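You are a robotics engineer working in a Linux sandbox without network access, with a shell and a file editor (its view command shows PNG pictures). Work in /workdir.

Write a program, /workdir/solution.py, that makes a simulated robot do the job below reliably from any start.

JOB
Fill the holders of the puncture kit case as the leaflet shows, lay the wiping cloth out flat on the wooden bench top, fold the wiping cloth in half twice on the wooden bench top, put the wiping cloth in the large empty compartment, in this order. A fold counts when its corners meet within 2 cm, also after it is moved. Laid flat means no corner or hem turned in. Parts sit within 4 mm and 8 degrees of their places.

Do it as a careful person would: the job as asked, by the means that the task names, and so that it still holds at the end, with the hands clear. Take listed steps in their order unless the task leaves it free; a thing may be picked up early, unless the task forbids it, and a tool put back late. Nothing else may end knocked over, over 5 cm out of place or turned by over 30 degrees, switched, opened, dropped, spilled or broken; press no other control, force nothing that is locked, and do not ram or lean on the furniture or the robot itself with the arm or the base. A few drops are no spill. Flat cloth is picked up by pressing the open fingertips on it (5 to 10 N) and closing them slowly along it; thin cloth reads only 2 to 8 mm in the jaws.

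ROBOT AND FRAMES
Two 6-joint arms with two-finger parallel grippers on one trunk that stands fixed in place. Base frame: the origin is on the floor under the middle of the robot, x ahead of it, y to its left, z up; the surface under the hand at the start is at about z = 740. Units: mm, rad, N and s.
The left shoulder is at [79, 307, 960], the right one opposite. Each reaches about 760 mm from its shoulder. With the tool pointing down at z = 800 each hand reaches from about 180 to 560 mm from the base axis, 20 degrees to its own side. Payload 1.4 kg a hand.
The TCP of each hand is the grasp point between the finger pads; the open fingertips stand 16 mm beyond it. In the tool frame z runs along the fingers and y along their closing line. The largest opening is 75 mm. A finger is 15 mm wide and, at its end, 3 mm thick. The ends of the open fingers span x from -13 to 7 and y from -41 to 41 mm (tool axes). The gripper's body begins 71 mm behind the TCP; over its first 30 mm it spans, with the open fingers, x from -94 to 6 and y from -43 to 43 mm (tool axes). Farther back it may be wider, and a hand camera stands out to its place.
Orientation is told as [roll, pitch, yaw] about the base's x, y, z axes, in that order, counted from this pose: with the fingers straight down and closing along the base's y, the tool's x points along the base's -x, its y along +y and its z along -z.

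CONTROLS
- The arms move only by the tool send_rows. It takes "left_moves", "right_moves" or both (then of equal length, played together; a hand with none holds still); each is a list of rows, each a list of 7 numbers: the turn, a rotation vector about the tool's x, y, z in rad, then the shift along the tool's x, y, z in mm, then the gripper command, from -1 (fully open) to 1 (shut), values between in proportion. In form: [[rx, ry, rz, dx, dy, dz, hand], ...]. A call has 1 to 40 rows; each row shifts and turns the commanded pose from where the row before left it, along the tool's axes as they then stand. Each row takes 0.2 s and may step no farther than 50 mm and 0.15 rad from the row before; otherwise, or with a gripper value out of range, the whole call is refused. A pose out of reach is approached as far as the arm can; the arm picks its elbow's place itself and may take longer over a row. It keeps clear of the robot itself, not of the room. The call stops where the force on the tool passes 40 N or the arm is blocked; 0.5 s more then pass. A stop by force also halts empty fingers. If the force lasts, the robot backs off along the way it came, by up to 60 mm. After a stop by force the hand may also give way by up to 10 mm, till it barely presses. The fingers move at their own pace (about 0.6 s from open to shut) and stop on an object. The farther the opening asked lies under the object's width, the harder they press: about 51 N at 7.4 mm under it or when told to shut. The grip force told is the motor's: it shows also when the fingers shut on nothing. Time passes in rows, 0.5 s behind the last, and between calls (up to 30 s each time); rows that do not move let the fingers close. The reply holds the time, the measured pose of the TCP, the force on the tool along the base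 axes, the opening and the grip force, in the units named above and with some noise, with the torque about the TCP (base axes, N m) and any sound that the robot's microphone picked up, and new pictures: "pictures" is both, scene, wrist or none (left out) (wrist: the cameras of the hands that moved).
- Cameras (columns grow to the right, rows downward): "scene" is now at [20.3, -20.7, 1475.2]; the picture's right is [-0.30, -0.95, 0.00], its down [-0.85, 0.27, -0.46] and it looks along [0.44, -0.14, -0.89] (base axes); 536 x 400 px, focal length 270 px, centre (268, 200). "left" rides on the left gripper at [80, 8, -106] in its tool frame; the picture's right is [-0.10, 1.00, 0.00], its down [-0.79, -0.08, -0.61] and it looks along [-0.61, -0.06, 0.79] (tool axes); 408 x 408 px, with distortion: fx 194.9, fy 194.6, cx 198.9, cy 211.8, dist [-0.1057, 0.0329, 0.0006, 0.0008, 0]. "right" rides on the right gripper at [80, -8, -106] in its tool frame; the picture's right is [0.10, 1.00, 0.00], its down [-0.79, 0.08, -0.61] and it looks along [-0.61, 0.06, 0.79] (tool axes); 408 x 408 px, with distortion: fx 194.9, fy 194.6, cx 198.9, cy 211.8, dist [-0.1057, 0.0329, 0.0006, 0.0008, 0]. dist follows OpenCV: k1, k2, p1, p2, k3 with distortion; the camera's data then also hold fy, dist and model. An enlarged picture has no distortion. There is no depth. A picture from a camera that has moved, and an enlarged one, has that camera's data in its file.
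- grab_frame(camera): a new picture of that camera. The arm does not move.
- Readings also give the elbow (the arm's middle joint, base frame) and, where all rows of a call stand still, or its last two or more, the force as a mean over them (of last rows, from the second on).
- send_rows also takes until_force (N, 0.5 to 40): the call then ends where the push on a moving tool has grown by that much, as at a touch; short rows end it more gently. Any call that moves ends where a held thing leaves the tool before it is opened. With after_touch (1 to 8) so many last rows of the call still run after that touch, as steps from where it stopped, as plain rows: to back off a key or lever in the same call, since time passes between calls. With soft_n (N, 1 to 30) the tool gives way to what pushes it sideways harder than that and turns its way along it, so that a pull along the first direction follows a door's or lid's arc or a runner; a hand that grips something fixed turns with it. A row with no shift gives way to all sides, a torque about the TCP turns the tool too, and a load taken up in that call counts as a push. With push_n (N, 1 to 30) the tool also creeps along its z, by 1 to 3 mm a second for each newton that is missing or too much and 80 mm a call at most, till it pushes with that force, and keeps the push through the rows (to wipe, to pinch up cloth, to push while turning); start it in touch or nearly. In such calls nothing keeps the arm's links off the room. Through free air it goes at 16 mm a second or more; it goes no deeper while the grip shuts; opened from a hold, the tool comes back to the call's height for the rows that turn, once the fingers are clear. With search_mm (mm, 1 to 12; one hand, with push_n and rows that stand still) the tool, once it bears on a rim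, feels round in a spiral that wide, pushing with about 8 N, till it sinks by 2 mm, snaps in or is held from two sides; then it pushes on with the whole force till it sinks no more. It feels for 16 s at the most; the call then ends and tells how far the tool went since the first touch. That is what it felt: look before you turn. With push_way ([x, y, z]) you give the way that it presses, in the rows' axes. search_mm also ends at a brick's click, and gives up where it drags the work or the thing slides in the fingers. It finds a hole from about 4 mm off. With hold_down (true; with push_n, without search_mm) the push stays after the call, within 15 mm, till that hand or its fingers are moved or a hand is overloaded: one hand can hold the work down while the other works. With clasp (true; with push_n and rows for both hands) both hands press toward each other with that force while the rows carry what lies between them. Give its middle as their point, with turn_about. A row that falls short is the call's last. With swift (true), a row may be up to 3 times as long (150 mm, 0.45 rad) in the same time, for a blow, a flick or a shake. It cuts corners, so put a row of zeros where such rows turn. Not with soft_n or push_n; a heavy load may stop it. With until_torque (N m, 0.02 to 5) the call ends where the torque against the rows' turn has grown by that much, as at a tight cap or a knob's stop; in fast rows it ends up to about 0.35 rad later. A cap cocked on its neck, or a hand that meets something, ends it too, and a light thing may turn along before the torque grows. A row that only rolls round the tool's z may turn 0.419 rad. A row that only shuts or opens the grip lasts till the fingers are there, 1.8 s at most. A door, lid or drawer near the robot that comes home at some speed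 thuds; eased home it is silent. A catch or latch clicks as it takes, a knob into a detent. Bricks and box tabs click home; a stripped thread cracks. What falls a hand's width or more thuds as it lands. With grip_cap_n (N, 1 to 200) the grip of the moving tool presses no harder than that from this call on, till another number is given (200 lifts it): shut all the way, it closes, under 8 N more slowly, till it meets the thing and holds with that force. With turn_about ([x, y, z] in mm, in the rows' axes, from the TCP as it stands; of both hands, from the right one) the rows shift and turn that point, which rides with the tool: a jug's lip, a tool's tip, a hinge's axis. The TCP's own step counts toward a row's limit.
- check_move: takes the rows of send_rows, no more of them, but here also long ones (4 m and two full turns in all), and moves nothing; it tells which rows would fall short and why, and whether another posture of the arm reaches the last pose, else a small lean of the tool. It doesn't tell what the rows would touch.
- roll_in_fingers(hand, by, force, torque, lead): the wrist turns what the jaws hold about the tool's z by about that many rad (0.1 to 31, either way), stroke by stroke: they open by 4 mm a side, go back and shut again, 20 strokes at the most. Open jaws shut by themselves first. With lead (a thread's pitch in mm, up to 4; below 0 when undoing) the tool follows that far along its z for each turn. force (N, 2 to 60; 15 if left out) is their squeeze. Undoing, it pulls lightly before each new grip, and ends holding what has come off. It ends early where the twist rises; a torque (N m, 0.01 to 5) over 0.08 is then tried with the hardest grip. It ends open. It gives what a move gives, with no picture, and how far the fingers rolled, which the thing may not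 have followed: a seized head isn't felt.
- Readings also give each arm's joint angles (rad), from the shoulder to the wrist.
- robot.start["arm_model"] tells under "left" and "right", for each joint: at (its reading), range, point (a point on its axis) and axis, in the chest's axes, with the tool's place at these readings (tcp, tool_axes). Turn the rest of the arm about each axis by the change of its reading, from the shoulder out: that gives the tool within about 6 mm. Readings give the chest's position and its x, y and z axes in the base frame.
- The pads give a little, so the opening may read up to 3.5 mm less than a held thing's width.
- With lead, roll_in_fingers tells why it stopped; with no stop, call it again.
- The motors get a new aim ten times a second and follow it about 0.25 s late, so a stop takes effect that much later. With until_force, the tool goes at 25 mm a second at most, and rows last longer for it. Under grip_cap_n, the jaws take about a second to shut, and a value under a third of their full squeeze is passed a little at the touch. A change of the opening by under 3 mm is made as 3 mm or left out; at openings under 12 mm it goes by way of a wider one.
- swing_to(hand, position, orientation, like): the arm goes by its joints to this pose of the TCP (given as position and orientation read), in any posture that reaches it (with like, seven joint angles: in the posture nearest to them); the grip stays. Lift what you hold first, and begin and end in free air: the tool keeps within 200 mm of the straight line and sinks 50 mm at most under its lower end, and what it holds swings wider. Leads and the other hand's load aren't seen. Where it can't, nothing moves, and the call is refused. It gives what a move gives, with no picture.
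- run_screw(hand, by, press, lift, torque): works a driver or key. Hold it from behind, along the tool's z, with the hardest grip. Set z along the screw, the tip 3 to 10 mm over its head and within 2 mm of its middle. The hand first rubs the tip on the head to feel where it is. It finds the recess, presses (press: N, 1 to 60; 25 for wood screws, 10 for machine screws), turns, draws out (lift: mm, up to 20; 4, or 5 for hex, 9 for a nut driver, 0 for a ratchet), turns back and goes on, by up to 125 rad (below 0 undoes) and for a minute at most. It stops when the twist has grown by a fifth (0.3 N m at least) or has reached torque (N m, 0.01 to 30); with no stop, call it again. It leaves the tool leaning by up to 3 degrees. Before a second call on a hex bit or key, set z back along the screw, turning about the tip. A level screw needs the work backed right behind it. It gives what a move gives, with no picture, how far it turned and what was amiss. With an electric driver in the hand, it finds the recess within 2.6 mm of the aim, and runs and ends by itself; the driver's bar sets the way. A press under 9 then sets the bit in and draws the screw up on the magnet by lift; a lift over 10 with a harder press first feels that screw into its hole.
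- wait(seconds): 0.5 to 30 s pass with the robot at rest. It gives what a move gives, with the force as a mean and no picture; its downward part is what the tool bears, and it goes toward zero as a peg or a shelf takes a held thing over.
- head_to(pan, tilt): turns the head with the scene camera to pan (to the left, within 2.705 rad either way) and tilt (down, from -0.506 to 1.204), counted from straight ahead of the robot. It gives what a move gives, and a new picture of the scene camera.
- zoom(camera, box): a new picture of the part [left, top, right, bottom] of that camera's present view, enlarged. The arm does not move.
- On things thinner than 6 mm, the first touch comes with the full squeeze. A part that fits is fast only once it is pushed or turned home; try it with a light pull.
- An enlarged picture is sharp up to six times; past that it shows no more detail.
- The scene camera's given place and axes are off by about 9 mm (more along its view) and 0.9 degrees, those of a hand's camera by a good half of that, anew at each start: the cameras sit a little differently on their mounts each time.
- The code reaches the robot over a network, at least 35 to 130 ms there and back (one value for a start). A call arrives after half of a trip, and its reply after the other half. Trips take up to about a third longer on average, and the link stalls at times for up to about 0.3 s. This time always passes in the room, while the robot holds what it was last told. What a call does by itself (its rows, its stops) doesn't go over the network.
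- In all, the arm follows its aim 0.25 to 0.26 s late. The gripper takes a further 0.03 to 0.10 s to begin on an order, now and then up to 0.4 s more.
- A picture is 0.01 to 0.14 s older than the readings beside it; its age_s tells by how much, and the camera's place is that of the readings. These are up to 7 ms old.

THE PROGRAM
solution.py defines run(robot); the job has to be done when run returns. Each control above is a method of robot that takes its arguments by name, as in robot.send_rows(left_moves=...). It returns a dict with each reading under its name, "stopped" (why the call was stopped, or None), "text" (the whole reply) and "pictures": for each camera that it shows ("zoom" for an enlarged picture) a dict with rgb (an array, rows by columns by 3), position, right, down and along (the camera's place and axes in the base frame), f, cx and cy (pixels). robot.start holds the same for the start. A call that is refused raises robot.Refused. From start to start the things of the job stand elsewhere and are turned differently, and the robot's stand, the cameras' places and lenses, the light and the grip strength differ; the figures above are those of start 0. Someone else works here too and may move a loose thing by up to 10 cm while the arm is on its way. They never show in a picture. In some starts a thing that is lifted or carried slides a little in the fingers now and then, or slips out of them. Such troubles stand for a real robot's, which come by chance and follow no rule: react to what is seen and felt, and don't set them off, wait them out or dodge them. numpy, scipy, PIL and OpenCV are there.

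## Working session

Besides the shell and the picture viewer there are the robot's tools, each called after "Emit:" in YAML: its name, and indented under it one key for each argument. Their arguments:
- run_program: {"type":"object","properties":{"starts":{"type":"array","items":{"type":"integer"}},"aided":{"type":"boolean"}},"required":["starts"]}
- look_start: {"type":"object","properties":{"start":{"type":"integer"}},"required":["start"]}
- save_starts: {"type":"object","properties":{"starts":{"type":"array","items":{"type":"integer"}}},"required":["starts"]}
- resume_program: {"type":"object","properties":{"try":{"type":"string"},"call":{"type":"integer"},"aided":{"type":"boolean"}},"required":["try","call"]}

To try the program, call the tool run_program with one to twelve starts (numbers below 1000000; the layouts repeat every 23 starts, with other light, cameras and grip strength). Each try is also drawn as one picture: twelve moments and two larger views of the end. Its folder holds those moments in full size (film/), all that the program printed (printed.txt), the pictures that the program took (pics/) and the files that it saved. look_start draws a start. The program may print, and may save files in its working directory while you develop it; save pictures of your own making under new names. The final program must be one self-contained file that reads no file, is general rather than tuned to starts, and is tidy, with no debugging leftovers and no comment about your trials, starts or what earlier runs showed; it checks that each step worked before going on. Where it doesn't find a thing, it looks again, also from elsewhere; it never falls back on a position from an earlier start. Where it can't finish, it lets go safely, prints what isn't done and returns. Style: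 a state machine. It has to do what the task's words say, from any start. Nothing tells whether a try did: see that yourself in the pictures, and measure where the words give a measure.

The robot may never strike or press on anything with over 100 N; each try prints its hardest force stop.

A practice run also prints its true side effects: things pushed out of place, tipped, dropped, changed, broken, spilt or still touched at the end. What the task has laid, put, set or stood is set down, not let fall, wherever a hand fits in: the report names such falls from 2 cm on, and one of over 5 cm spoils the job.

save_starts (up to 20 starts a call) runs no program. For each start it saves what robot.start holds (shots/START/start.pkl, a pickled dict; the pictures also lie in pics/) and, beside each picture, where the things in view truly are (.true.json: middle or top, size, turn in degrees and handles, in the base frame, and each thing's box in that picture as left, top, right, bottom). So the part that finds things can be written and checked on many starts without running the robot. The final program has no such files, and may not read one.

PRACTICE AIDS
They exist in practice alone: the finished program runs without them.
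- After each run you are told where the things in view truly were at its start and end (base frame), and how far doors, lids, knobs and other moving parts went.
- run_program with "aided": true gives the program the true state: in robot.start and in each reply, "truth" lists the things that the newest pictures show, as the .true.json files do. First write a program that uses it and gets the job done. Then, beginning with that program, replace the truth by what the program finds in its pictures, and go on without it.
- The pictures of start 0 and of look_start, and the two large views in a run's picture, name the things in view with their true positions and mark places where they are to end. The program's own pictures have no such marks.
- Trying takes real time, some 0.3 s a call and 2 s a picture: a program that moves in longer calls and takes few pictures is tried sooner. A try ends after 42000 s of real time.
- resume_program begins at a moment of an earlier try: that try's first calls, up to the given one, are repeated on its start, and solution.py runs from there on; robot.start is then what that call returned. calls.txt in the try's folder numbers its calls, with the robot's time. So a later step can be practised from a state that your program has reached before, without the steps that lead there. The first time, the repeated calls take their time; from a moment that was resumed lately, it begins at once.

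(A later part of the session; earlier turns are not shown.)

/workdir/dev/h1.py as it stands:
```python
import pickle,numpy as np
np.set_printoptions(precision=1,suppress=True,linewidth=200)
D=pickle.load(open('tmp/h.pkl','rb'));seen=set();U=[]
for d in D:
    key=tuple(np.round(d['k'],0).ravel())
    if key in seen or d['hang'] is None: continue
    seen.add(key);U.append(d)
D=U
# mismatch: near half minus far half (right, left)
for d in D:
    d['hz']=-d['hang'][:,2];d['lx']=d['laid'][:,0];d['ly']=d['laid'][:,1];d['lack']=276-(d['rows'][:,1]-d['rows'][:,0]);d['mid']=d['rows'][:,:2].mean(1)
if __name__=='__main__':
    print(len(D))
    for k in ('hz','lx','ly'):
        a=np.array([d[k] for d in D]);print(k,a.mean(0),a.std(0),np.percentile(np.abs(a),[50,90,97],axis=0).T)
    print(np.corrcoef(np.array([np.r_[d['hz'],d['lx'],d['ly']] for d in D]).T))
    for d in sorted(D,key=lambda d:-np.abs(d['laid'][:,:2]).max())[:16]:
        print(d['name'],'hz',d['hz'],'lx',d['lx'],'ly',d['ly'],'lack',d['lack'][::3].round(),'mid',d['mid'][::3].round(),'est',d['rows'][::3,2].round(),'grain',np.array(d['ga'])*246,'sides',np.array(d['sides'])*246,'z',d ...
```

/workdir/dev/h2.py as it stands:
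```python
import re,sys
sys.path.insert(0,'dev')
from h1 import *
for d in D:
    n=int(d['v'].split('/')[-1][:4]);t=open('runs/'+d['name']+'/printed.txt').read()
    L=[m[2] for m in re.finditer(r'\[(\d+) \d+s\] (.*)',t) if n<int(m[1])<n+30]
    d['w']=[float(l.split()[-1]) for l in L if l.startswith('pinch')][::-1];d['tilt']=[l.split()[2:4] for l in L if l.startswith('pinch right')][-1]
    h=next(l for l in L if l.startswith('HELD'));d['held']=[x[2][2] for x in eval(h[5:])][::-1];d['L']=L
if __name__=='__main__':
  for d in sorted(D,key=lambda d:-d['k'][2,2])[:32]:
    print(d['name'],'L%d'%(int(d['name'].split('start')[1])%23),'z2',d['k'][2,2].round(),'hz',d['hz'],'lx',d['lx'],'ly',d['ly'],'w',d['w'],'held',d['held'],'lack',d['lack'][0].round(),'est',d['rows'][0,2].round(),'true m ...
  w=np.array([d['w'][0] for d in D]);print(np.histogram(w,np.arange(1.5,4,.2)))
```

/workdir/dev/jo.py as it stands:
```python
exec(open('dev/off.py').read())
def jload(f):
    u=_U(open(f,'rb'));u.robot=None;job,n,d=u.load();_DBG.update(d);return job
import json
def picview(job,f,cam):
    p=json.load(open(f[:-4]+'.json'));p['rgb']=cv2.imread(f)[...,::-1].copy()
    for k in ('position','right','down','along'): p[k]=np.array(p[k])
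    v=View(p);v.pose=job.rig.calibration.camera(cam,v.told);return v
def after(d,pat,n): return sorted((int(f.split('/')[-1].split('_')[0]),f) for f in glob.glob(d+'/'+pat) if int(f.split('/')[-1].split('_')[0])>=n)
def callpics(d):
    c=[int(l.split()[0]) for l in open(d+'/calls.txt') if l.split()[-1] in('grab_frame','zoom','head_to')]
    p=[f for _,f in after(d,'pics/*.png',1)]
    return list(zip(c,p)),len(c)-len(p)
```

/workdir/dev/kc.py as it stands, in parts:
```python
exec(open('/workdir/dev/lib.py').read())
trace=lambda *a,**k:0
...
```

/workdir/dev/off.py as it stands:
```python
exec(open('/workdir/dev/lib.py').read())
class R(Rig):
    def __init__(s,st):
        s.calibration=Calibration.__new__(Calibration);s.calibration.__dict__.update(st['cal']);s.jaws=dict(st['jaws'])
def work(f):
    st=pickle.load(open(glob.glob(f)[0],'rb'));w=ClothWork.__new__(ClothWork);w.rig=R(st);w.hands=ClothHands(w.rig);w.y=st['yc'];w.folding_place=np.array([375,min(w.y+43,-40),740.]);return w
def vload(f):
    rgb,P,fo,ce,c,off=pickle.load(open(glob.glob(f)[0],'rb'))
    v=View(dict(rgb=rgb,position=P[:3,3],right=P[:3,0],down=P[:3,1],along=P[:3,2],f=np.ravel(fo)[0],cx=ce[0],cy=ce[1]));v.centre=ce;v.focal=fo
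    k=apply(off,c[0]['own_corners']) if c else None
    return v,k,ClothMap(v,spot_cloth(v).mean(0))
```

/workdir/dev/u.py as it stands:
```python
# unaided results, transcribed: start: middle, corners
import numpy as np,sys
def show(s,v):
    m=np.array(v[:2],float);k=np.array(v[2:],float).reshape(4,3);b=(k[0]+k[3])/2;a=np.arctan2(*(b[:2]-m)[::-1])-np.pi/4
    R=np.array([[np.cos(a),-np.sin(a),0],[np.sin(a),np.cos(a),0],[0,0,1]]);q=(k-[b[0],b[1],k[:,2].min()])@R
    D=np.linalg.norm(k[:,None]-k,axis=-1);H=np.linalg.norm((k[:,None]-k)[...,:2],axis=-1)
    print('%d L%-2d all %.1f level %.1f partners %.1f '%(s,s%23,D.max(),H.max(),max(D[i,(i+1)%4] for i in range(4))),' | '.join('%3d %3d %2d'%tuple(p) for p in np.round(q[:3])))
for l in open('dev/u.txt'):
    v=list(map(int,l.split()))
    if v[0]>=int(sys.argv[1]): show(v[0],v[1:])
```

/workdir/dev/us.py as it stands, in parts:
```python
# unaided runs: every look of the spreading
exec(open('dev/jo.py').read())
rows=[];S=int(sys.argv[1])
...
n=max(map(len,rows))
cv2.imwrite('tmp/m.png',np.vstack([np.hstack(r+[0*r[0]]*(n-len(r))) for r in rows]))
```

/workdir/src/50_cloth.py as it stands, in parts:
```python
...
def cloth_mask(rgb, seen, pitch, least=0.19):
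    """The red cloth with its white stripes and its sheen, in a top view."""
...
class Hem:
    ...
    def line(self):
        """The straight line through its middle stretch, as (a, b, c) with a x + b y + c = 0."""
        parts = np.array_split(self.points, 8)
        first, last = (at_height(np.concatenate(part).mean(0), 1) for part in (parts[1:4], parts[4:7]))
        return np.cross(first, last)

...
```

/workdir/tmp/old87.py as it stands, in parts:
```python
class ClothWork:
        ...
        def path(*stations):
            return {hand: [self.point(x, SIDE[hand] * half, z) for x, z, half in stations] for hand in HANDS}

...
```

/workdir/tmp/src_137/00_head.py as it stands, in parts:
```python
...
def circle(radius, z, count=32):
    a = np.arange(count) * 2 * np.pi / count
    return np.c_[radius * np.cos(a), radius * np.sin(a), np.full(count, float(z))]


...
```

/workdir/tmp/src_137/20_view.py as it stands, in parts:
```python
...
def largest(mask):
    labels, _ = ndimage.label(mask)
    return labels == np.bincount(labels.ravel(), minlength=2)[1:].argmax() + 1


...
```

Emit:
run_program:
  starts: [218,219,220,221,222,223,224,225,226,227,228,230]

```text
start 218: the program ran to its end; ended at 790 s after 514 calls; force stops 0; side effects: none; picture: runs/139_start218/film.png
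truly, at the start (base frame, mm): puncture kit case middle [453.0, -28.0, 751.0], turned -99.0 degrees; tyre lever middle [367.0, 325.0, 754.0], turned -34.0 degrees; tyre lever middle [385.0, 202.0, 755.0], turned -92.0 degrees; gas cartridge middle [387.0, 246.0, 760.0], turned -92.0 degrees; gas cartridge middle [383.0, 156.0, 760.0], turned -92.0 degrees; patch tin middle [268.0, 177.0, 760.0], turned 42.0 degrees; spoke key middle [289.0, 240.0, 757.0], turned 93.0 degrees; glue bottle middle [291.0, 293.0, 775.0], turned -9.0 degrees; wiping cloth middle [601.0, 311.0, 757.0], its own corners [[632.0, 347.0, 745.0], [665.0, 295.0, 741.0], [517.0, 282.0, 741.0], [532.0, 416.0, 741.0]], 28% lying open; wooden bench top top [590.0, -200.0, 740.0], turned -90.0 degrees; large empty compartment top [547.0, -44.0, 744.0], turned -99.0 degrees; puncture parts board middle [326.0, 227.0, 746.0], turned -92.0 degrees
truly, at the end (base frame, mm): puncture kit case middle [436.0, -22.0, 751.0], turned -98.0 degrees; tyre lever middle [373.0, 9.0, 750.0], turned -98.0 degrees; tyre lever middle [380.0, 55.0, 750.0], turned -98.0 degrees; gas cartridge middle [362.0, -80.0, 755.0], turned 82.0 degrees; gas cartridge middle [367.0, -35.0, 755.0], turned -98.0 degrees; patch tin middle [288.0, 61.0, 755.0], turned 37.0 degrees; spoke key middle [279.0, -8.0, 752.0], turned 87.0 degrees; glue bottle middle [270.0, -67.0, 770.0], turned -43.0 degrees; wiping cloth middle [511.0, -34.0, 749.0], its own corners [[565.0, 34.0, 746.0], [563.0, 39.0, 757.0], [569.0, 36.0, 759.0], [566.0, 32.0, 745.0]], 26% lying open; wooden bench top top [590.0, -200.0, 740.0], turned -90.0 degrees; large empty compartment top [531.0, -36.0, 744.0], turned -98.0 degrees; puncture parts board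 middle [326.0, 226.0, 746.0], turned -93.0 degrees
The kit is packed.

start 219: the program ran to its end; ended at 1061 s after 695 calls; force stops 0; side effects: none; picture: runs/139_start219/film.png
truly, at the start (base frame, mm): puncture kit case middle [449.0, -153.0, 751.0], turned -73.0 degrees; tyre lever middle [380.0, 193.0, 755.0], turned -90.0 degrees; tyre lever middle [380.0, 103.0, 755.0], turned -90.0 degrees; gas cartridge middle [380.0, 147.0, 760.0], turned -90.0 degrees; gas cartridge middle [380.0, 57.0, 760.0], turned -90.0 degrees; patch tin middle [250.0, 64.0, 760.0], turned -90.0 degrees; spoke key middle [250.0, 134.0, 757.0], turned -90.0 degrees; glue bottle middle [257.0, 246.0, 753.0], turned 180.0 degrees; wiping cloth middle [610.0, 206.0, 755.0], its own corners [[632.0, 230.0, 741.0], [674.0, 159.0, 741.0], [527.0, 148.0, 743.0], [554.0, 328.0, 741.0]], 30% lying open; wooden bench top top [590.0, -300.0, 740.0], turned -90.0 degrees; large empty compartment top [541.0, -125.0, 744.0], turned -73.0 degrees; puncture parts board middle [320.0, 125.0, 746.0], turned -90.0 degrees
truly, at the end (base frame, mm): puncture kit case middle [452.0, -155.0, 751.0], turned -73.0 degrees; tyre lever middle [370.0, -107.0, 750.0], turned -73.0 degrees; tyre lever middle [383.0, -153.0, 750.0], turned -74.0 degrees; gas cartridge middle [396.0, -195.0, 755.0], turned -73.0 degrees; gas cartridge middle [407.0, -241.0, 755.0], turned -74.0 degrees; patch tin middle [284.0, -141.0, 755.0], turned -123.0 degrees; spoke key middle [304.0, -208.0, 752.0], turned -146.0 degrees; glue bottle middle [320.0, -266.0, 770.0], turned -8.0 degrees; wiping cloth middle [547.0, -143.0, 748.0], its own corners [[576.0, -55.0, 748.0], [577.0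, -57.0, 755.0], [578.0, -60.0, 754.0], [576.0, -56.0, 745.0]], 26% lying open; wooden bench top top [590.0, -300.0, 740.0], turned -90.0 degrees; large empty compartment top [544.0, -128.0, 744.0], turned -73.0 degrees; puncture parts board middle [320.0, 125.0, 746.0], turned -90.0 degrees; torch middle [439.0, 694.0, 970.0], turned 1.0 degrees
Setback in place: the tyre lever does not sit in its holder
Setback in place: the glue bottle does not sit in its holder
The kit is packed.

start 220: the program ran to its end; ended at 900 s after 605 calls; force stops 0; side effects: none; picture: runs/139_start220/film.png
truly, at the start (base frame, mm): puncture kit case middle [459.0, -105.0, 751.0], turned -79.0 degrees; tyre lever middle [478.0, 270.0, 755.0], turned 139.0 degrees; tyre lever middle [447.0, 151.0, 755.0], turned -80.0 degrees; gas cartridge middle [439.0, 194.0, 760.0], turned -80.0 degrees; gas cartridge middle [454.0, 105.0, 760.0], turned -80.0 degrees; patch tin middle [352.0, 98.0, 760.0], turned -52.0 degrees; spoke key middle [321.0, 170.0, 757.0], turned -160.0 degrees; glue bottle middle [317.0, 236.0, 775.0], turned -124.0 degrees; wiping cloth middle [710.0, 244.0, 755.0], its own corners [[736.0, 271.0, 747.0], [775.0, 217.0, 741.0], [625.0, 151.0, 741.0], [617.0, 343.0, 741.0]], 32% lying open; wooden bench top top [640.0, -250.0, 740.0], turned -90.0 degrees; large empty compartment top [553.0, -87.0, 744.0], turned -79.0 degrees; puncture parts board middle [384.0, 162.0, 746.0], turned -80.0 degrees
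truly, at the end (base frame, mm): puncture kit case middle [448.0, -103.0, 751.0], turned -78.0 degrees; tyre lever middle [378.0, -96.0, 750.0], turned -78.0 degrees; tyre lever middle [369.0, -52.0, 750.0], turned -78.0 degrees; gas cartridge middle [388.0, -141.0, 755.0], turned 102.0 degrees; gas cartridge middle [398.0, -185.0, 755.0], turned -76.0 degrees; patch tin middle [281.0, -78.0, 755.0], turned -15.0 degrees; spoke key middle [296.0, -147.0, 752.0], turned 106.0 degrees; glue bottle middle [309.0, -204.0, 770.0], turned -140.0 degrees; wiping cloth middle [548.0, -83.0, 748.0], its own corners [[576.0, 3.0, 747.0], [595.0, -3.0, 751.0], [598.0, -2.0, 752.0], [591.0, -5.0, 745.0]], 27% lying open; wooden bench top top [640.0, -250.0, 740.0], turned -90.0 degrees; large empty compartment top [542.0, -83.0, 744.0], turned -78.0 degrees; puncture parts board middle [384.0, 162.0, 746.0], turned -80.0 degrees
The kit is packed.

start 221: the program ran to its end; ended at 970 s after 624 calls; force stops 0; side effects: none; picture: runs/139_start221/film.png
truly, at the start (base frame, mm): puncture kit case middle [474.0, -106.0, 751.0], turned -79.0 degrees; tyre lever middle [464.0, 243.0, 755.0], turned -94.0 degrees; tyre lever middle [458.0, 154.0, 755.0], turned -94.0 degrees; gas cartridge middle [427.0, 200.0, 760.0], turned 79.0 degrees; gas cartridge middle [455.0, 108.0, 760.0], turned -94.0 degrees; patch tin middle [362.0, 126.0, 760.0], turned 83.0 degrees; spoke key middle [330.0, 193.0, 757.0], turned -94.0 degrees; glue bottle middle [318.0, 270.0, 775.0], turned 12.0 degrees; wiping cloth middle [653.0, 198.0, 759.0], its own corners [[687.0, 237.0, 744.0], [715.0, 177.0, 741.0], [569.0, 144.0, 741.0], [565.0, 292.0, 741.0]],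 27% lying open; large empty compartment top [568.0, -87.0, 744.0], turned -79.0 degrees; torch middle [489.0, 744.0, 970.0], turned 1.0 degrees; puncture parts board middle [399.0, 179.0, 746.0], turned -94.0 degrees
truly, at the end (base frame, mm): puncture kit case middle [461.0, -104.0, 751.0], turned -77.0 degrees; tyre lever middle [380.0, -53.0, 750.0], turned -77.0 degrees; tyre lever middle [391.0, -98.0, 750.0], turned -77.0 degrees; gas cartridge middle [411.0, -187.0, 755.0], turned -77.0 degrees; gas cartridge middle [400.0, -141.0, 755.0], turned 103.0 degrees; patch tin middle [293.0, -80.0, 755.0], turned 40.0 degrees; spoke key middle [309.0, -148.0, 752.0], turned 133.0 degrees; glue bottle middle [323.0, -206.0, 770.0], turned -6.0 degrees; wiping cloth middle [542.0, -74.0, 749.0], its own corners [[567.0, 10.0, 747.0], [556.0, 0.0, 755.0], [570.0, 13.0, 763.0], [565.0, 11.0, 745.0]], 27% lying open; wooden bench top top [640.0, -250.0, 740.0], turned -90.0 degrees; large empty compartment top [555.0, -83.0, 744.0], turned -77.0 degrees; puncture parts board middle [399.0, 179.0, 746.0], turned -94.0 degrees
The kit is packed.

start 222: the program ran to its end; ended at 970 s after 630 calls; force stops 0; side effects: none; picture: runs/139_start222/film.png
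truly, at the start (base frame, mm): puncture kit case middle [509.0, -108.0, 751.0], turned -105.0 degrees; tyre lever middle [374.0, 264.0, 755.0], turned 142.0 degrees; tyre lever middle [443.0, 142.0, 755.0], turned -92.0 degrees; gas cartridge middle [387.0, 181.0, 760.0], turned -98.0 degrees; gas cartridge middle [442.0, 96.0, 760.0], turned -92.0 degrees; patch tin middle [312.0, 108.0, 760.0], turned -92.0 degrees; spoke key middle [303.0, 165.0, 757.0], turned 83.0 degrees; glue bottle middle [297.0, 261.0, 775.0], turned 48.0 degrees; wiping cloth middle [696.0, 203.0, 757.0], its own corners [[736.0, 236.0, 745.0], [761.0, 156.0, 741.0], [597.0, 145.0, 743.0], [656.0, 317.0, 742.0]], 29% lying open; wooden bench top top [640.0, -250.0, 740.0], turned -90.0 degrees; large empty compartment top [602.0, -132.0, 744.0], turned -105.0 degrees; puncture parts board middle [384.0, 166.0, 746.0], turned -92.0 degrees
truly, at the end (base frame, mm): puncture kit case middle [512.0, -114.0, 751.0], turned -106.0 degrees; tyre lever middle [454.0, -75.0, 750.0], turned -105.0 degrees; tyre lever middle [468.0, -31.0, 750.0], turned -106.0 degrees; gas cartridge middle [430.0, -162.0, 755.0], turned 74.0 degrees; gas cartridge middle [442.0, -117.0, 755.0], turned -106.0 degrees; patch tin middle [375.0, -13.0, 755.0], turned -100.0 degrees; spoke key middle [357.0, -80.0, 752.0], turned 32.0 degrees; glue bottle middle [341.0, -137.0, 770.0], turned -98.0 degrees; wiping cloth middle [609.0, -140.0, 748.0], its own corners [[684.0, -89.0, 747.0], [684.0, -93.0, 756.0], [688.0, -94.0, 759.0], [683.0, -91.0, 745.0]], 26% lying open; wooden bench top top [640.0, -250.0, 740.0], turned -90.0 degrees; large empty compartment top [604.0, -140.0, 744.0], turned -106.0 degrees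; puncture parts board middle [384.0, 166.0, 746.0], turned -92.0 degrees
Setback in pick: the gas cartridge is not where it was seen
The kit is packed.

start 223: the program ran to its end; ended at 837 s after 550 calls; force stops 0; side effects: none; picture: runs/139_start223/film.png
truly, at the start (base frame, mm): puncture kit case middle [447.0, -62.0, 751.0], turned -83.0 degrees; tyre lever middle [402.0, 330.0, 751.0], turned -84.0 degrees; tyre lever middle [404.0, 203.0, 755.0], turned -87.0 degrees; gas cartridge middle [363.0, 248.0, 760.0], turned -102.0 degrees; gas cartridge middle [406.0, 157.0, 760.0], turned -87.0 degrees; patch tin middle [306.0, 146.0, 760.0], turned -5.0 degrees; spoke key middle [272.0, 228.0, 757.0], turned -87.0 degrees; glue bottle middle [270.0, 287.0, 775.0], turned -87.0 degrees; wiping cloth middle [612.0, 313.0, 753.0], its own corners [[631.0, 343.0, 743.0], [674.0, 288.0, 741.0], [513.0, 229.0, 741.0], [529.0, 423.0, 741.0]], 34% lying open; wooden bench top top [590.0, -200.0, 740.0], turned -90.0 degrees; large empty compartment top [542.0, -51.0, 744.0], turned -83.0 degrees; puncture parts board middle [343.0, 222.0, 746.0], turned -87.0 degrees
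truly, at the end (base frame, mm): puncture kit case middle [452.0, -66.0, 751.0], turned -83.0 degrees; tyre lever middle [384.0, -51.0, 750.0], turned -84.0 degrees; tyre lever middle [380.0, -5.0, 750.0], turned -83.0 degrees; gas cartridge middle [396.0, -142.0, 755.0], turned -83.0 degrees; gas cartridge middle [390.0, -97.0, 755.0], turned -83.0 degrees; patch tin middle [288.0, -24.0, 755.0], turned -28.0 degrees; spoke key middle [297.0, -94.0, 752.0], turned -127.0 degrees; glue bottle middle [304.0, -153.0, 770.0], turned 132.0 degrees; wiping cloth middle [550.0, -62.0, 748.0], its own corners [[594.0, 20.0, 747.0], [597.0, 17.0, 754.0], [599.0, 13.0, 754.0], [594.0, 17.0, 745.0]], 26% lying open; wooden bench top top [590.0, -200.0, 740.0], turned -90.0 degrees; large empty compartment top [547.0, -54.0, 744.0], turned -83.0 degrees; puncture parts board middle [343.0, 222.0, 746.0], turned -87.0 degrees
The kit is packed.

start 224: the program ran to its end; ended at 854 s after 570 calls; force stops 0; side effects: none; picture: runs/139_start224/film.png
truly, at the start (base frame, mm): puncture kit case middle [409.0, -114.0, 751.0], turned -92.0 degrees; tyre lever middle [371.0, 211.0, 755.0], turned -60.0 degrees; tyre lever middle [351.0, 94.0, 755.0], turned -91.0 degrees; gas cartridge middle [352.0, 138.0, 760.0], turned -91.0 degrees; gas cartridge middle [350.0, 48.0, 760.0], turned -91.0 degrees; patch tin middle [220.0, 57.0, 760.0], turned -91.0 degrees; spoke key middle [221.0, 127.0, 757.0], turned -91.0 degrees; glue bottle middle [232.0, 195.0, 775.0], turned 37.0 degrees; wiping cloth middle [613.0, 208.0, 762.0], its own corners [[634.0, 223.0, 741.0], [677.0, 130.0, 741.0], [525.0, 161.0, 745.0], [582.0, 321.0, 742.0]], 27%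 lying open; wooden bench top top [540.0, -300.0, 740.0], turned -90.0 degrees; large empty compartment top [505.0, -118.0, 744.0], turned -92.0 degrees; puncture parts board middle [291.0, 117.0, 746.0], turned -91.0 degrees
truly, at the end (base frame, mm): puncture kit case middle [413.0, -115.0, 751.0], turned -91.0 degrees; tyre lever middle [349.0, -90.0, 750.0], turned -91.0 degrees; tyre lever middle [350.0, -45.0, 750.0], turned -91.0 degrees; gas cartridge middle [345.0, -184.0, 755.0], turned -92.0 degrees; gas cartridge middle [345.0, -138.0, 755.0], turned -92.0 degrees; patch tin middle [256.0, -53.0, 755.0], turned -106.0 degrees; spoke key middle [255.0, -123.0, 752.0], turned -107.0 degrees; glue bottle middle [255.0, -180.0, 770.0], turned 100.0 degrees; wiping cloth middle [521.0, -129.0, 748.0], its own corners [[586.0, -64.0, 747.0], [587.0, -66.0, 749.0], [591.0, -68.0, 750.0], [587.0, -67.0, 745.0]], 26% lying open; wooden bench top top [540.0, -300.0, 740.0], turned -90.0 degrees; large empty compartment top [509.0, -117.0, 744.0], turned -91.0 degrees; puncture parts board middle [291.0, 117.0, 746.0], turned -91.0 degrees
The kit is packed.

start 225: the program ran to its end; ended at 1360 s after 840 calls; force stops 0; side effects: none; picture: runs/139_start225/film.png
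truly, at the start (base frame, mm): puncture kit case middle [446.0, -235.0, 751.0], turned 96.0 degrees; tyre lever middle [417.0, 121.0, 751.0], turned -80.0 degrees; tyre lever middle [401.0, -4.0, 755.0], turned -90.0 degrees; gas cartridge middle [401.0, 40.0, 760.0], turned -90.0 degrees; gas cartridge middle [416.0, -50.0, 760.0], turned -89.0 degrees; patch tin middle [280.0, -66.0, 760.0], turned 153.0 degrees; spoke key middle [314.0, 18.0, 757.0], turned -87.0 degrees; glue bottle middle [291.0, 154.0, 753.0], turned 1.0 degrees; wiping cloth middle [609.0, 126.0, 755.0], its own corners [[681.0, 136.0, 741.0], [662.0, 65.0, 741.0], [499.0, 109.0, 743.0], [626.0, 236.0, 727.0]], 30% lying open; large empty compartment top [350.0, -246.0, 744.0], turned 96.0 degrees; torch middle [439.0, 594.0, 970.0], turned 1.0 degrees; puncture parts board middle [341.0, 18.0, 746.0], turned -90.0 degrees
truly, at the end (base frame, mm): puncture kit case middle [446.0, -236.0, 751.0], turned 96.0 degrees; tyre lever middle [513.0, -251.0, 750.0], turned 96.0 degrees; tyre lever middle [518.0, -297.0, 750.0], turned 96.0 degrees; gas cartridge middle [509.0, -207.0, 755.0], turned 96.0 degrees; gas cartridge middle [503.0, -161.0, 755.0], turned 97.0 degrees; patch tin middle [609.0, -280.0, 755.0], turned 98.0 degrees; spoke key middle [602.0, -211.0, 752.0], turned -132.0 degrees; glue bottle middle [596.0, -152.0, 770.0], turned 51.0 degrees; wiping cloth middle [367.0, -244.0, 748.0], its own corners [[423.0, -173.0, 747.0], [426.0, -171.0, 750.0], [427.0, -173.0, 751.0], [424.0, -175.0, 745.0]], 26% lying open; wooden bench top top [590.0, -400.0, 740.0], turned -90.0 degrees; large empty compartment top [350.0, -247.0, 744.0], turned 96.0 degrees; torch middle [439.0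, 594.0, 970.0], turned 1.0 degrees
Setback in place: the tyre lever does not sit in its holder
The kit is packed.

start 226: the program ran to its end; ended at 852 s after 587 calls; force stops 0; side effects: none; picture: runs/139_start226/film.png
truly, at the start (base frame, mm): puncture kit case middle [405.0, -140.0, 751.0], turned -102.0 degrees; tyre lever middle [398.0, 185.0, 755.0], turned -89.0 degrees; tyre lever middle [399.0, 95.0, 755.0], turned -89.0 degrees; gas cartridge middle [398.0, 139.0, 760.0], turned -89.0 degrees; gas cartridge middle [399.0, 49.0, 760.0], turned -89.0 degrees; patch tin middle [279.0, 52.0, 760.0], turned 15.0 degrees; spoke key middle [268.0, 125.0, 757.0], turned -89.0 degrees; glue bottle middle [298.0, 195.0, 775.0], turned -83.0 degrees; wiping cloth middle [598.0, 155.0, 759.0], its own corners [[633.0, 175.0, 741.0], [656.0, 104.0, 741.0], [521.0, 88.0, 744.0], [564.0, 282.0, 741.0]], 30% lying open; large empty compartment top [499.0, -160.0, 744.0], turned -102.0 degrees; torch middle [439.0, 694.0, 970.0], turned 1.0 degrees; puncture parts board middle [339.0, 117.0, 746.0], turned -89.0 degrees
truly, at the end (base frame, mm): puncture kit case middle [410.0, -142.0, 751.0], turned -101.0 degrees; tyre lever middle [351.0, -106.0, 750.0], turned -101.0 degrees; tyre lever middle [359.0, -61.0, 750.0], turned -101.0 degrees; gas cartridge middle [343.0, -151.0, 755.0], turned -101.0 degrees; gas cartridge middle [334.0, -198.0, 755.0], turned -101.0 degrees; patch tin middle [266.0, -52.0, 755.0], turned 0.0 degrees; spoke key middle [254.0, -121.0, 752.0], turned -59.0 degrees; glue bottle middle [243.0, -179.0, 770.0], turned -19.0 degrees; wiping cloth middle [515.0, -169.0, 748.0], its own corners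 [[589.0, -115.0, 747.0], [582.0, -121.0, 756.0], [593.0, -118.0, 761.0], [587.0, -118.0, 745.0]], 26% lying open; wooden bench top top [590.0, -300.0, 740.0], turned -90.0 degrees; large empty compartment top [505.0, -161.0, 744.0], turned -101.0 degrees; puncture parts board middle [339.0, 117.0, 746.0], turned -89.0 degrees
Setback in pick: a move was stopped: stopped in row 1 (right hand): the held thing left the tool; the commanded pose is now the measured one
The kit is packed.

start 227: the program ran to its end; ended at 876 s after 575 calls; force stops 0; side effects: none; picture: runs/139_start227/film.png
truly, at the start (base frame, mm): puncture kit case middle [338.0, -192.0, 751.0], turned -77.0 degrees; tyre lever middle [321.0, 177.0, 754.0], turned 158.0 degrees; tyre lever middle [251.0, 43.0, 755.0], turned -3.0 degrees; gas cartridge middle [320.0, 98.0, 760.0], turned -88.0 degrees; gas cartridge middle [358.0, 24.0, 760.0], turned 68.0 degrees; patch tin middle [193.0, 10.0, 760.0], turned -88.0 degrees; spoke key middle [245.0, 138.0, 757.0], turned -81.0 degrees; glue bottle middle [196.0, 158.0, 775.0], turned 34.0 degrees; wiping cloth middle [505.0, 158.0, 756.0], its own corners [[556.0, 178.0, 741.0], [587.0, 119.0, 741.0], [395.0, 121.0, 742.0], [466.0, 283.0, 741.0]], 30% lying open; wooden bench top top [540.0, -350.0, 740.0], turned -90.0 degrees; large empty compartment top [431.0, -170.0, 744.0], turned -77.0 degrees; puncture parts board middle [260.0, 74.0, 746.0], turned -88.0 degrees
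truly, at the end (base frame, mm): puncture kit case middle [340.0, -195.0, 751.0], turned -77.0 degrees; tyre lever middle [271.0, -188.0, 750.0], turned -76.0 degrees; tyre lever middle [260.0, -141.0, 750.0], turned -77.0 degrees; gas cartridge middle [281.0, -232.0, 755.0], turned -77.0 degrees; gas cartridge middle [292.0, -277.0, 755.0], turned -77.0 degrees; patch tin middle [172.0, -172.0, 755.0], turned -37.0 degrees; spoke key middle [188.0, -240.0, 752.0], turned -91.0 degrees; glue bottle middle [202.0, -297.0, 770.0], turned 44.0 degrees; wiping cloth middle [447.0, -180.0, 748.0], its own corners [[495.0, -101.0, 746.0], [498.0, -103.0, 749.0], [502.0, -105.0, 751.0], [496.0, -104.0, 745.0]], 26% lying open; wooden bench top top [540.0, -350.0, 740.0], turned -90.0 degrees; large empty compartment top [433.0, -174.0, 744.0], turned -77.0 degrees; torch middle [389.0, 644.0, 970.0], turned 1.0 degrees
The kit is packed.

start 228: the program ran to its end; ended at 854 s after 582 calls; force stops 0; side effects: none; picture: runs/139_start228/film.png
truly, at the start (base frame, mm): puncture kit case middle [356.0, -215.0, 751.0], turned -87.0 degrees; tyre lever middle [309.0, 179.0, 754.0], turned 17.0 degrees; tyre lever middle [309.0, 54.0, 755.0], turned -95.0 degrees; gas cartridge middle [313.0, 97.0, 760.0], turned -95.0 degrees; gas cartridge middle [338.0, 3.0, 760.0], turned -101.0 degrees; patch tin middle [177.0, 26.0, 760.0], turned -95.0 degrees; spoke key middle [198.0, 103.0, 757.0], turned 41.0 degrees; glue bottle middle [225.0, 152.0, 775.0], turned -173.0 degrees; wiping cloth middle [576.0, 206.0, 759.0], its own corners [[622.0, 229.0, 741.0], [639.0, 157.0, 741.0], [488.0, 156.0, 744.0], [541.0, 276.0, 692.0]], 26% lying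 open; wooden bench top top [540.0, -350.0, 740.0], turned -90.0 degrees; large empty compartment top [452.0, -210.0, 744.0], turned -87.0 degrees; puncture parts board middle [251.0, 80.0, 746.0], turned -95.0 degrees
truly, at the end (base frame, mm): puncture kit case middle [357.0, -215.0, 751.0], turned -86.0 degrees; tyre lever middle [288.0, -196.0, 750.0], turned -86.0 degrees; tyre lever middle [287.0, -149.0, 750.0], turned -86.0 degrees; gas cartridge middle [292.0, -243.0, 755.0], turned 94.0 degrees; gas cartridge middle [296.0, -289.0, 755.0], turned 94.0 degrees; patch tin middle [194.0, -165.0, 755.0], turned -59.0 degrees; spoke key middle [200.0, -236.0, 752.0], turned 63.0 degrees; glue bottle middle [205.0, -295.0, 770.0], turned 163.0 degrees; wiping cloth middle [455.0, -224.0, 749.0], its own corners [[530.0, -162.0, 747.0], [523.0, -169.0, 756.0], [533.0, -182.0, 748.0], [505.0, -154.0, 745.0]], 26% lying open; wooden bench top top [540.0, -350.0, 740.0], turned -90.0 degrees; large empty compartment top [453.0, -208.0, 744.0], turned -86.0 degrees; torch middle [389.0, 644.0, 970.0], turned 1.0 degrees
The kit is packed.

start 230: the program ran to its end; ended at 913 s after 601 calls; force stops 0; side effects: none; picture: runs/139_start230/film.png
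truly, at the start (base frame, mm): puncture kit case middle [422.0, -237.0, 751.0], turned -80.0 degrees; tyre lever middle [430.0, 115.0, 754.0], turned -154.0 degrees; tyre lever middle [375.0, 1.0, 755.0], turned -99.0 degrees; gas cartridge middle [381.0, 44.0, 760.0], turned -99.0 degrees; gas cartridge middle [368.0, -45.0, 760.0], turned -99.0 degrees; patch tin middle [240.0, -18.0, 760.0], turned -99.0 degrees; spoke key middle [251.0, 51.0, 757.0], turned -99.0 degrees; glue bottle middle [305.0, 110.0, 775.0], turned -87.0 degrees; wiping cloth middle [620.0, 58.0, 755.0], its own corners [[685.0, 81.0, 741.0], [686.0, 8.0, 741.0], [523.0, 1.0, 743.0], [595.0, 186.0, 741.0]], 31% lying open; large empty compartment top [516.0, -221.0, 744.0], turned -80.0 degrees; torch middle [439.0, 594.0, 970.0], turned 1.0 degrees; puncture parts board middle [319.0, 31.0, 746.0], turned -99.0 degrees
truly, at the end (base frame, mm): puncture kit case middle [417.0, -241.0, 751.0], turned -79.0 degrees; tyre lever middle [349.0, -231.0, 750.0], turned -77.0 degrees; tyre lever middle [339.0, -186.0, 750.0], turned -78.0 degrees; gas cartridge middle [358.0, -276.0, 755.0], turned -79.0 degrees; gas cartridge middle [367.0, -322.0, 755.0], turned -79.0 degrees; patch tin middle [250.0, -214.0, 755.0], turned -105.0 degrees; spoke key middle [264.0, -282.0, 752.0], turned -169.0 degrees; glue bottle middle [276.0, -339.0, 770.0], turned -154.0 degrees; wiping cloth middle [522.0, -228.0, 748.0], its own corners [[573.0, -152.0, 747.0], [573.0, -151.0, 751.0], [577.0, -151.0, 752.0], [572.0, -153.0, 745.0]], 26% lying open; wooden bench top top [590.0, -400.0, 740.0], turned -90.0 degrees; large empty compartment top [511.0, -222.0, 744.0], turned -79.0 degrees; torch middle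 [439.0, 594.0, 970.0], turned 1.0 degrees
Setback in place: the tyre lever does not sit in its holder
The kit is packed.
```

```bash
cd /workdir && cat >> dev/u.txt <<'E'
218 511 -34 565 34 746 563 39 757 569 36 759 566 32 745
219 547 -143 576 -55 748 577 -57 755 578 -60 754 576 -56 745
220 548 -83 576 3 747 595 -3 751 598 -2 752 591 -5 745
221 542 -74 567 10 747 556 0 755 570 13 763 565 11 745
222 609 -140 684 -89 747 684 -93 756 688 -94 759 683 -91 745
223 550 -62 594 20 747 597 17 754 599 13 754 594 17 745
224 521 -129 586 -64 747 587 -66 749 591 -68 750 587 -67 745
225 367 -244 423 -173 747 426 -171 750 427 -173 751 424 -175 745
226 515 -169 589 -115 747 582 -121 756 593 -118 761 587 -118 745
227 447 -180 495 -101 746 498 -103 749 502 -105 751 496 -104 745
228 455 -224 530 -162 747 523 -169 756 533 -182 748 505 -154 745
230 522 -228 573 -152 747 573 -151 751 577 -151 752 572 -153 745
E
python3 dev/u.py 218
cat > dev/um.py <<'E'
# unaided runs: flat, strip, packet, final zooms
exec(open('dev/jo.py').read())
ims=[];S=300
def stages(d):
    cp,dd=callpics(d);K={int(l.split()[0]):l.split()[-1] for l in open(d+'/calls.txt')}
    waits=[c for c in K if K[c]=='wait'];heads=[c for c in K if K[c]=='head_to'];z=[(c,p) for c,p in cp if 'zoom' in p]
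    return [p for c,p in z if c<waits[-2]][-1],[p for c,p in z if c<waits[-1]][-1],[p for c,p in z if c>waits[-1]][0],[p for c,p in z if c<heads[-1]][-1]
if __name__=='__main__':
  for d in sys.argv[1:]:
    for f in stages(d):
        im=cv2.imread(f);m=largest(cloth_mask(cv2.GaussianBlur(im[...,::-1].astype(np.float32),(0,0),.8),np.ones(im.shape[:2],bool),1.0))
        y,x=np.nonzero(m);c=np.array([x.min()+x.max(),y.min()+y.max()])/2;r=max(np.ptp(x),np.ptp(y))*.56
        s=S/2/r;ims.append(cv2.warpAffine(im,np.array([[s,0,S/2-s*c[0]],[0,s,S/2-s*c[1]]]),(S,S),flags=cv2.INTER_CUBIC))
        cv2.putText(ims[-1],d[-3:],(2,14),0,.5,(0,0,0))
  cv2.imwrite('tmp/m.png',np.vstack([np.hstack(ims[i:i+4]) for i in range(0,len(ims),4)]))
E
python3 dev/um.py runs/139_start228 runs/139_start220 runs/139_start221 runs/138_start206
```

```text
218 L11 all 14.9 level 7.6 partners 14.9    0   1  1 |  -2   6 12 |   4   3 14
219 L12 all 10.1 level 5.4 partners 10.0    0   0  3 |   0  -2 10 |   0  -5  9
220 L13 all 23.1 level 22.6 partners 20.3   -6   6  2 |  10  -6  6 |  13  -6  7
221 L14 all 20.7 level 19.1 partners 20.7    1  -1  2 | -14  -4 10 |   5   0 18
222 L15 all 15.2 level 6.4 partners 15.2    0   1  2 |   1  -3 11 |   5  -3 14
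223 L16 all 11.1 level 8.6 partners 11.0    0   1  2 |   2  -2  9 |   3  -7  9
224 L17 all 7.1 level 6.4 partners 6.5   -1   1  2 |   1   0  4 |   5  -2  5
225 L18 all 7.0 level 4.5 partners 7.0    0   1  2 |   3   3  5 |   4   1  6
226 L19 all 17.1 level 11.4 partners 17.1    1   2  2 |  -5  -5 11 |   5  -1 16
227 L20 all 9.5 level 8.1 partners 8.5    0   2  1 |   2  -1  4 |   6  -4  6
228 L21 all 39.7 level 39.6 partners 39.7   12  -4  2 |   5 -11 11 |  15 -24  3
230 L0  all 8.8 level 5.4 partners 8.8    1   0  2 |   1   1  6 |   5   1  7
```

View /workdir/tmp/m.png

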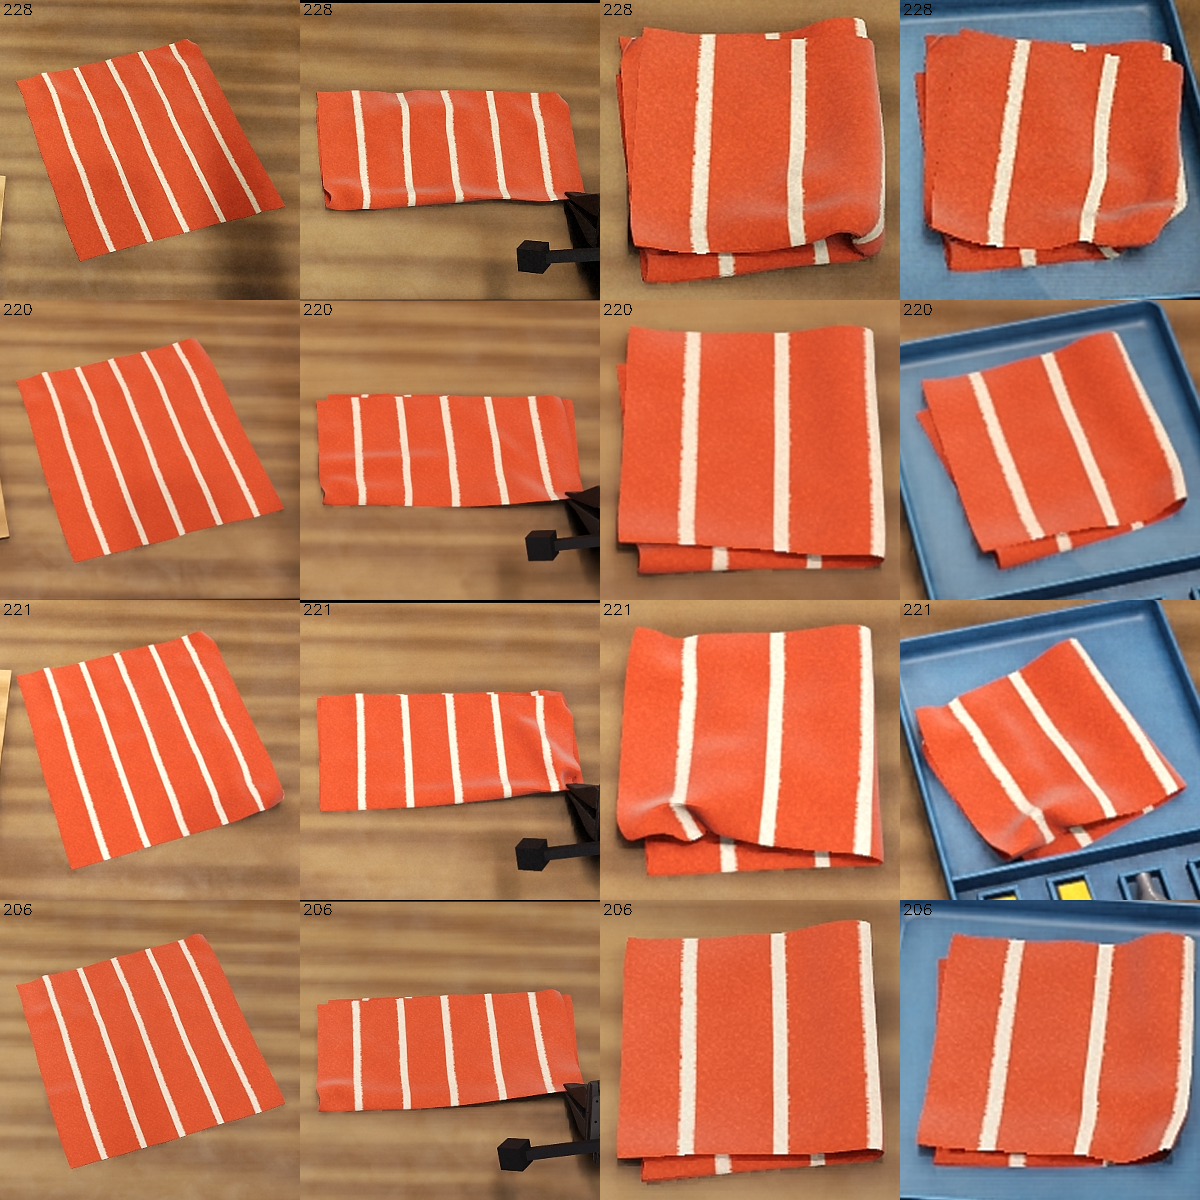

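```bash
cd /workdir && python3 - <<'E'
import sys;sys.path.insert(0,'/workdir/dev')
from h2 import *
import cv2
im=np.full((800,1200,3),255,np.uint8)
def plot(k,x,y,t,sx=8,sy=8):
    ox,oy=200+400*(k%3),200+400*(k//3)
    for g in range(-20,21,10):
        c=(200,200,200) if g else (90,90,90)
        cv2.line(im,(ox+g*8,oy-190),(ox+g*8,oy+190),c);cv2.line(im,(ox-190,oy+g*8),(ox+190,oy+g*8),c)
    for a,b in zip(x,y): cv2.circle(im,(int(ox+np.clip(sx*a+np.random.uniform(-3,3),-190,190)),int(oy-np.clip(sy*b+np.random.uniform(-3,3),-190,190))),2,(200,0,0),-1)
    cv2.putText(im,t,(ox-190,oy-175),0,.55,(0,0,200))
A=lambda k,j:np.array([d[k][j] for d in D])
for j,n in ((1,'left'),(0,'right')):
    plot(3*(1-j),A('hz',j),A('lx',j),n+' hz,lx');plot(3*(1-j)+1,A('hz',j),A('ly',j),n+' hz,ly');plot(3*(1-j)+2,A('lx',j),A('ly',j),n+' lx,ly')
cv2.imwrite('tmp/m.png',im)
for d in D:
    if int(d['name'][:3])>=105 and (d['ly'][1]<-7 or abs(d['lx'][1])>8): print(d['name'],'L%d'%(int(d['name'].split('start')[1])%23),'hang',d['hang'].ravel(),'lx',d['lx'],'ly',d['ly'],'w',d['w'],'lack',d['lack'][::6].round(),'est',d['rows'][::6,2].round())
print(D[-1]['L'])
E
```

```text
105_start145 L7 hang [-10. -13.   1.  -9. -11.  -8.] lx [-4.  8.] ly [-14. -12.] w [2.7, 2.7] lack [-2.  6.  6.] est [-2.  0. -1.]
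112_start145 L7 hang [ -9. -10.   1. -17. -13.  -6.] lx [-2.  2.] ly [-8. -9.] w [2.2, 2.3] lack [-3.  4.  6.] est [-2.  1.  0.]
120_start163 L2 hang [-12.  -8.  -4.   4. -10. -13.] lx [ 0. 10.] ly [ -5. -10.] w [2.2, 2.2] lack [4. 6. 2.] est [-3. -2. -1.]
120_start170 L9 hang [ -8.  -4.  -1. -13.  -5.  -4.] lx [  0. -12.] ly [1. 1.] w [2.1, 2.0] lack [-1.  4. 12.] est [-2. -1. -1.]
123_start156 L18 hang [-11. -11.  -4. -26.  -4.  -5.] lx [-2.  8.] ly [-8. -8.] w [2.1, 2.1] lack [-0. -0.  7.] est [-3.  0.  1.]
124_start163 L2 hang [ -8.  -7.  -7. -15.  -9.  -3.] lx [0. 9.] ly [ -6. -10.] w [2.2, 2.2] lack [0. 5. 6.] est [-3.  0. -1.]
124_start172 L11 hang [ -4. -23.   9. -15. -11.  -3.] lx [-10.  -2.] ly [-17. -10.] w [2.3, 1.9] lack [4. 6. 0.] est [ 0. -2. -1.]
125_start156 L18 hang [ -9. -12.  -3. -35. -12.  -3.] lx [-3. -7.] ly [-12. -23.] w [2.1, 2.1] lack [-2.  6.  4.] est [-2. -2.  2.]
136_start163 L2 hang [ -9. -12.  -5.   5.  -7. -11.] lx [-1.  9.] ly [-7. -9.] w [1.9, 2.2] lack [2. 6. 1.] est [-3.  1.  0.]
136_start172 L11 hang [-12. -10.  -5.   1.  -9. -12.] lx [0. 8.] ly [-7. -8.] w [1.9, 2.3] lack [2. 4. 2.] est [-2. -1. -1.]
['lag left [-0.55 -0.64 -0.23 -2.1   2.6  -8.03] [ 1.  -0.9 -0.5] [] None', 'lag left [ 0.08  0.27 -0.21  2.2  -0.15  2.31] [-3.5  5.4  0.5] [] None', 'lag right [-0.49 -0.34 -0.13 -2.58  0.29 -2.86] [0.5 0.2 0.8] [] None', 'lag left [ 0.33  0.57  0.19  2.64 -3.07  2.56] [-1.2  1.6 -0.6] [] None', 'lag right [-0.11 -0.02  0.29 -3.26 -1.36 -0.33] [-0.3 -0.1  0.1] [] None', 'shift_in [-2.61  4.22  0.1  -2.65] 0.57', 'shift_in [ 0.74  0.64  0.48 -1.26] 0.72', 'lag left [-0.01  0.04 -0.04 -1.2   0.17 -0.15] [ 5.6 -5.   0.3] [] None', 'lag right [-0.3  -0.14  0.11 -2.14 -0.22 -1.11] [-0.6  0.2  0.4] [] None', 'ease [-0.4   1.05 -2.42] 1.12',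 'lag left [ 0.23  0.19  0.04  0.24 -1.8   3.06] [ 0.4 -1.5 -0.1] [] None', 'ease [1.9  0.05 3.38] 1.91', 'lag left [ 0.25  0.23  0.11  0.79 -2.43  4.53] [ 0.9 -1.6 -0.6] [] None', 'ease [ 0.6  -0.05  1.58] 0.61', 'ease [-0.14  2.15 -3.22] 2.16', 'lag right [ 0.16  0.27  0.16 -0.13 -0.73  0.62] [-1.6  0.5  0.6] [] None', 'ease [ 0.76 -1.35  1.58] 1.57', 'lag right [ 0.32  0.36  0.22  1.5  -1.    2.87] [-2.8  0.3  0.2] [] None', 'ease [ 0.46 -1.55  2.28] 1.62', 'lag right [ 0.59  0.45  0.34  2.49 -1.58  4.61] [-0.8 -1.  -0.5] [] None', 'ease [ 0.66 -0.85  1.78] 1.09', 'lag left [ -1.97  -3.8    0.55 -22.4    6.9  -22.84] [ 1.  -0.5  9.2] [] None', 'lag right [ -3.1    0.59   0.06  -0.28  14.8  -16.48] [-0.7  0.2  8.4] [] None', 'NOTE send_rows stopped in row 7 (right hand): the held thing left the tool; the commanded pose is now the measured one', "lag left [ -1.97  -3.63   0.55 -23.02   6.09 -25.76] [-0.1  0.7 -0.6] ['grip_cap_n'] stopped in row 7 (right hand): the held thing left the tool; the commanded pose is now the measured one", "lag right [ -2.82   1.1   -0.16   1.59  12.7  -18.51] [2.4 0.  0. ] ['grip_cap_n'] stopped in row 7 (right hand): the held thing left the tool; the commanded pose is now the measured one", "lag left [ -1.85  -3.8    0.56 -21.1    6.68 -22.85] [-2.5  2.7  8.6] ['grip_cap_n'] None", "lag right [ -2.42   0.64   0.     0.4   11.77 -16.27] [-2.6  0.8  9.2] ['grip_cap_n'] None", 'lag left [ 0.4   0.56  0.02  4.51 -2.6   8.94] [ 0.1  1.7 -0.2] [] None', 'lag right [ 0.56  0.03  0.17  0.46 -2.79  5.46] [ 0.3  0.5 -1.8] [] None', 'pinch left -1.35 0.16 2.1', 'pinch right -1.35 0.0 2.1', 'lag left [-0.35 -0.39 -0.26 -6.11  5.39 -7.8 ] [ 4.8 -5.5  0.6] [] None', 'lag right [-0.02 -0.48 -0.44 -0.6  -0.42 -0.85] [-3.5  0.9 -0.9] [] None', 'CLOTH hang pairs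 -3 -13 -8|-18 -7 -8', "HELD [('left', 2.1, [30, 18, -106]), ('right', 2.1, [0, 3, -115])]", 'lag left [-0.44 -0.41 -0.45 -2.89  8.94 -3.98] [-1.   4.6  2.2] [] None', 'lag right [ 0.17 -0.27 -0.16 -0.54 -0.71  0.07] [-1.2  1.4 -1.3] [] None', 'CLOTH laid pairs -2 -8 -2|-2 -2 -4', 'lag left [ 0.09  0.2   0.05 -0.69  1.88 -1.52] [ 1.8 -2.1 -2. ] [] None', 'lag left [ 0.03 -0.11 -0.18 -2.93  4.15 -0.57] [ 0.8 -1.  -0.7] [] None', 'lag left [ 0.1   0.01  0.03 -0.33  3.06 -0.86] [ 1.4 -3.8 -1.5] [] None', 'STATE inspect']
```

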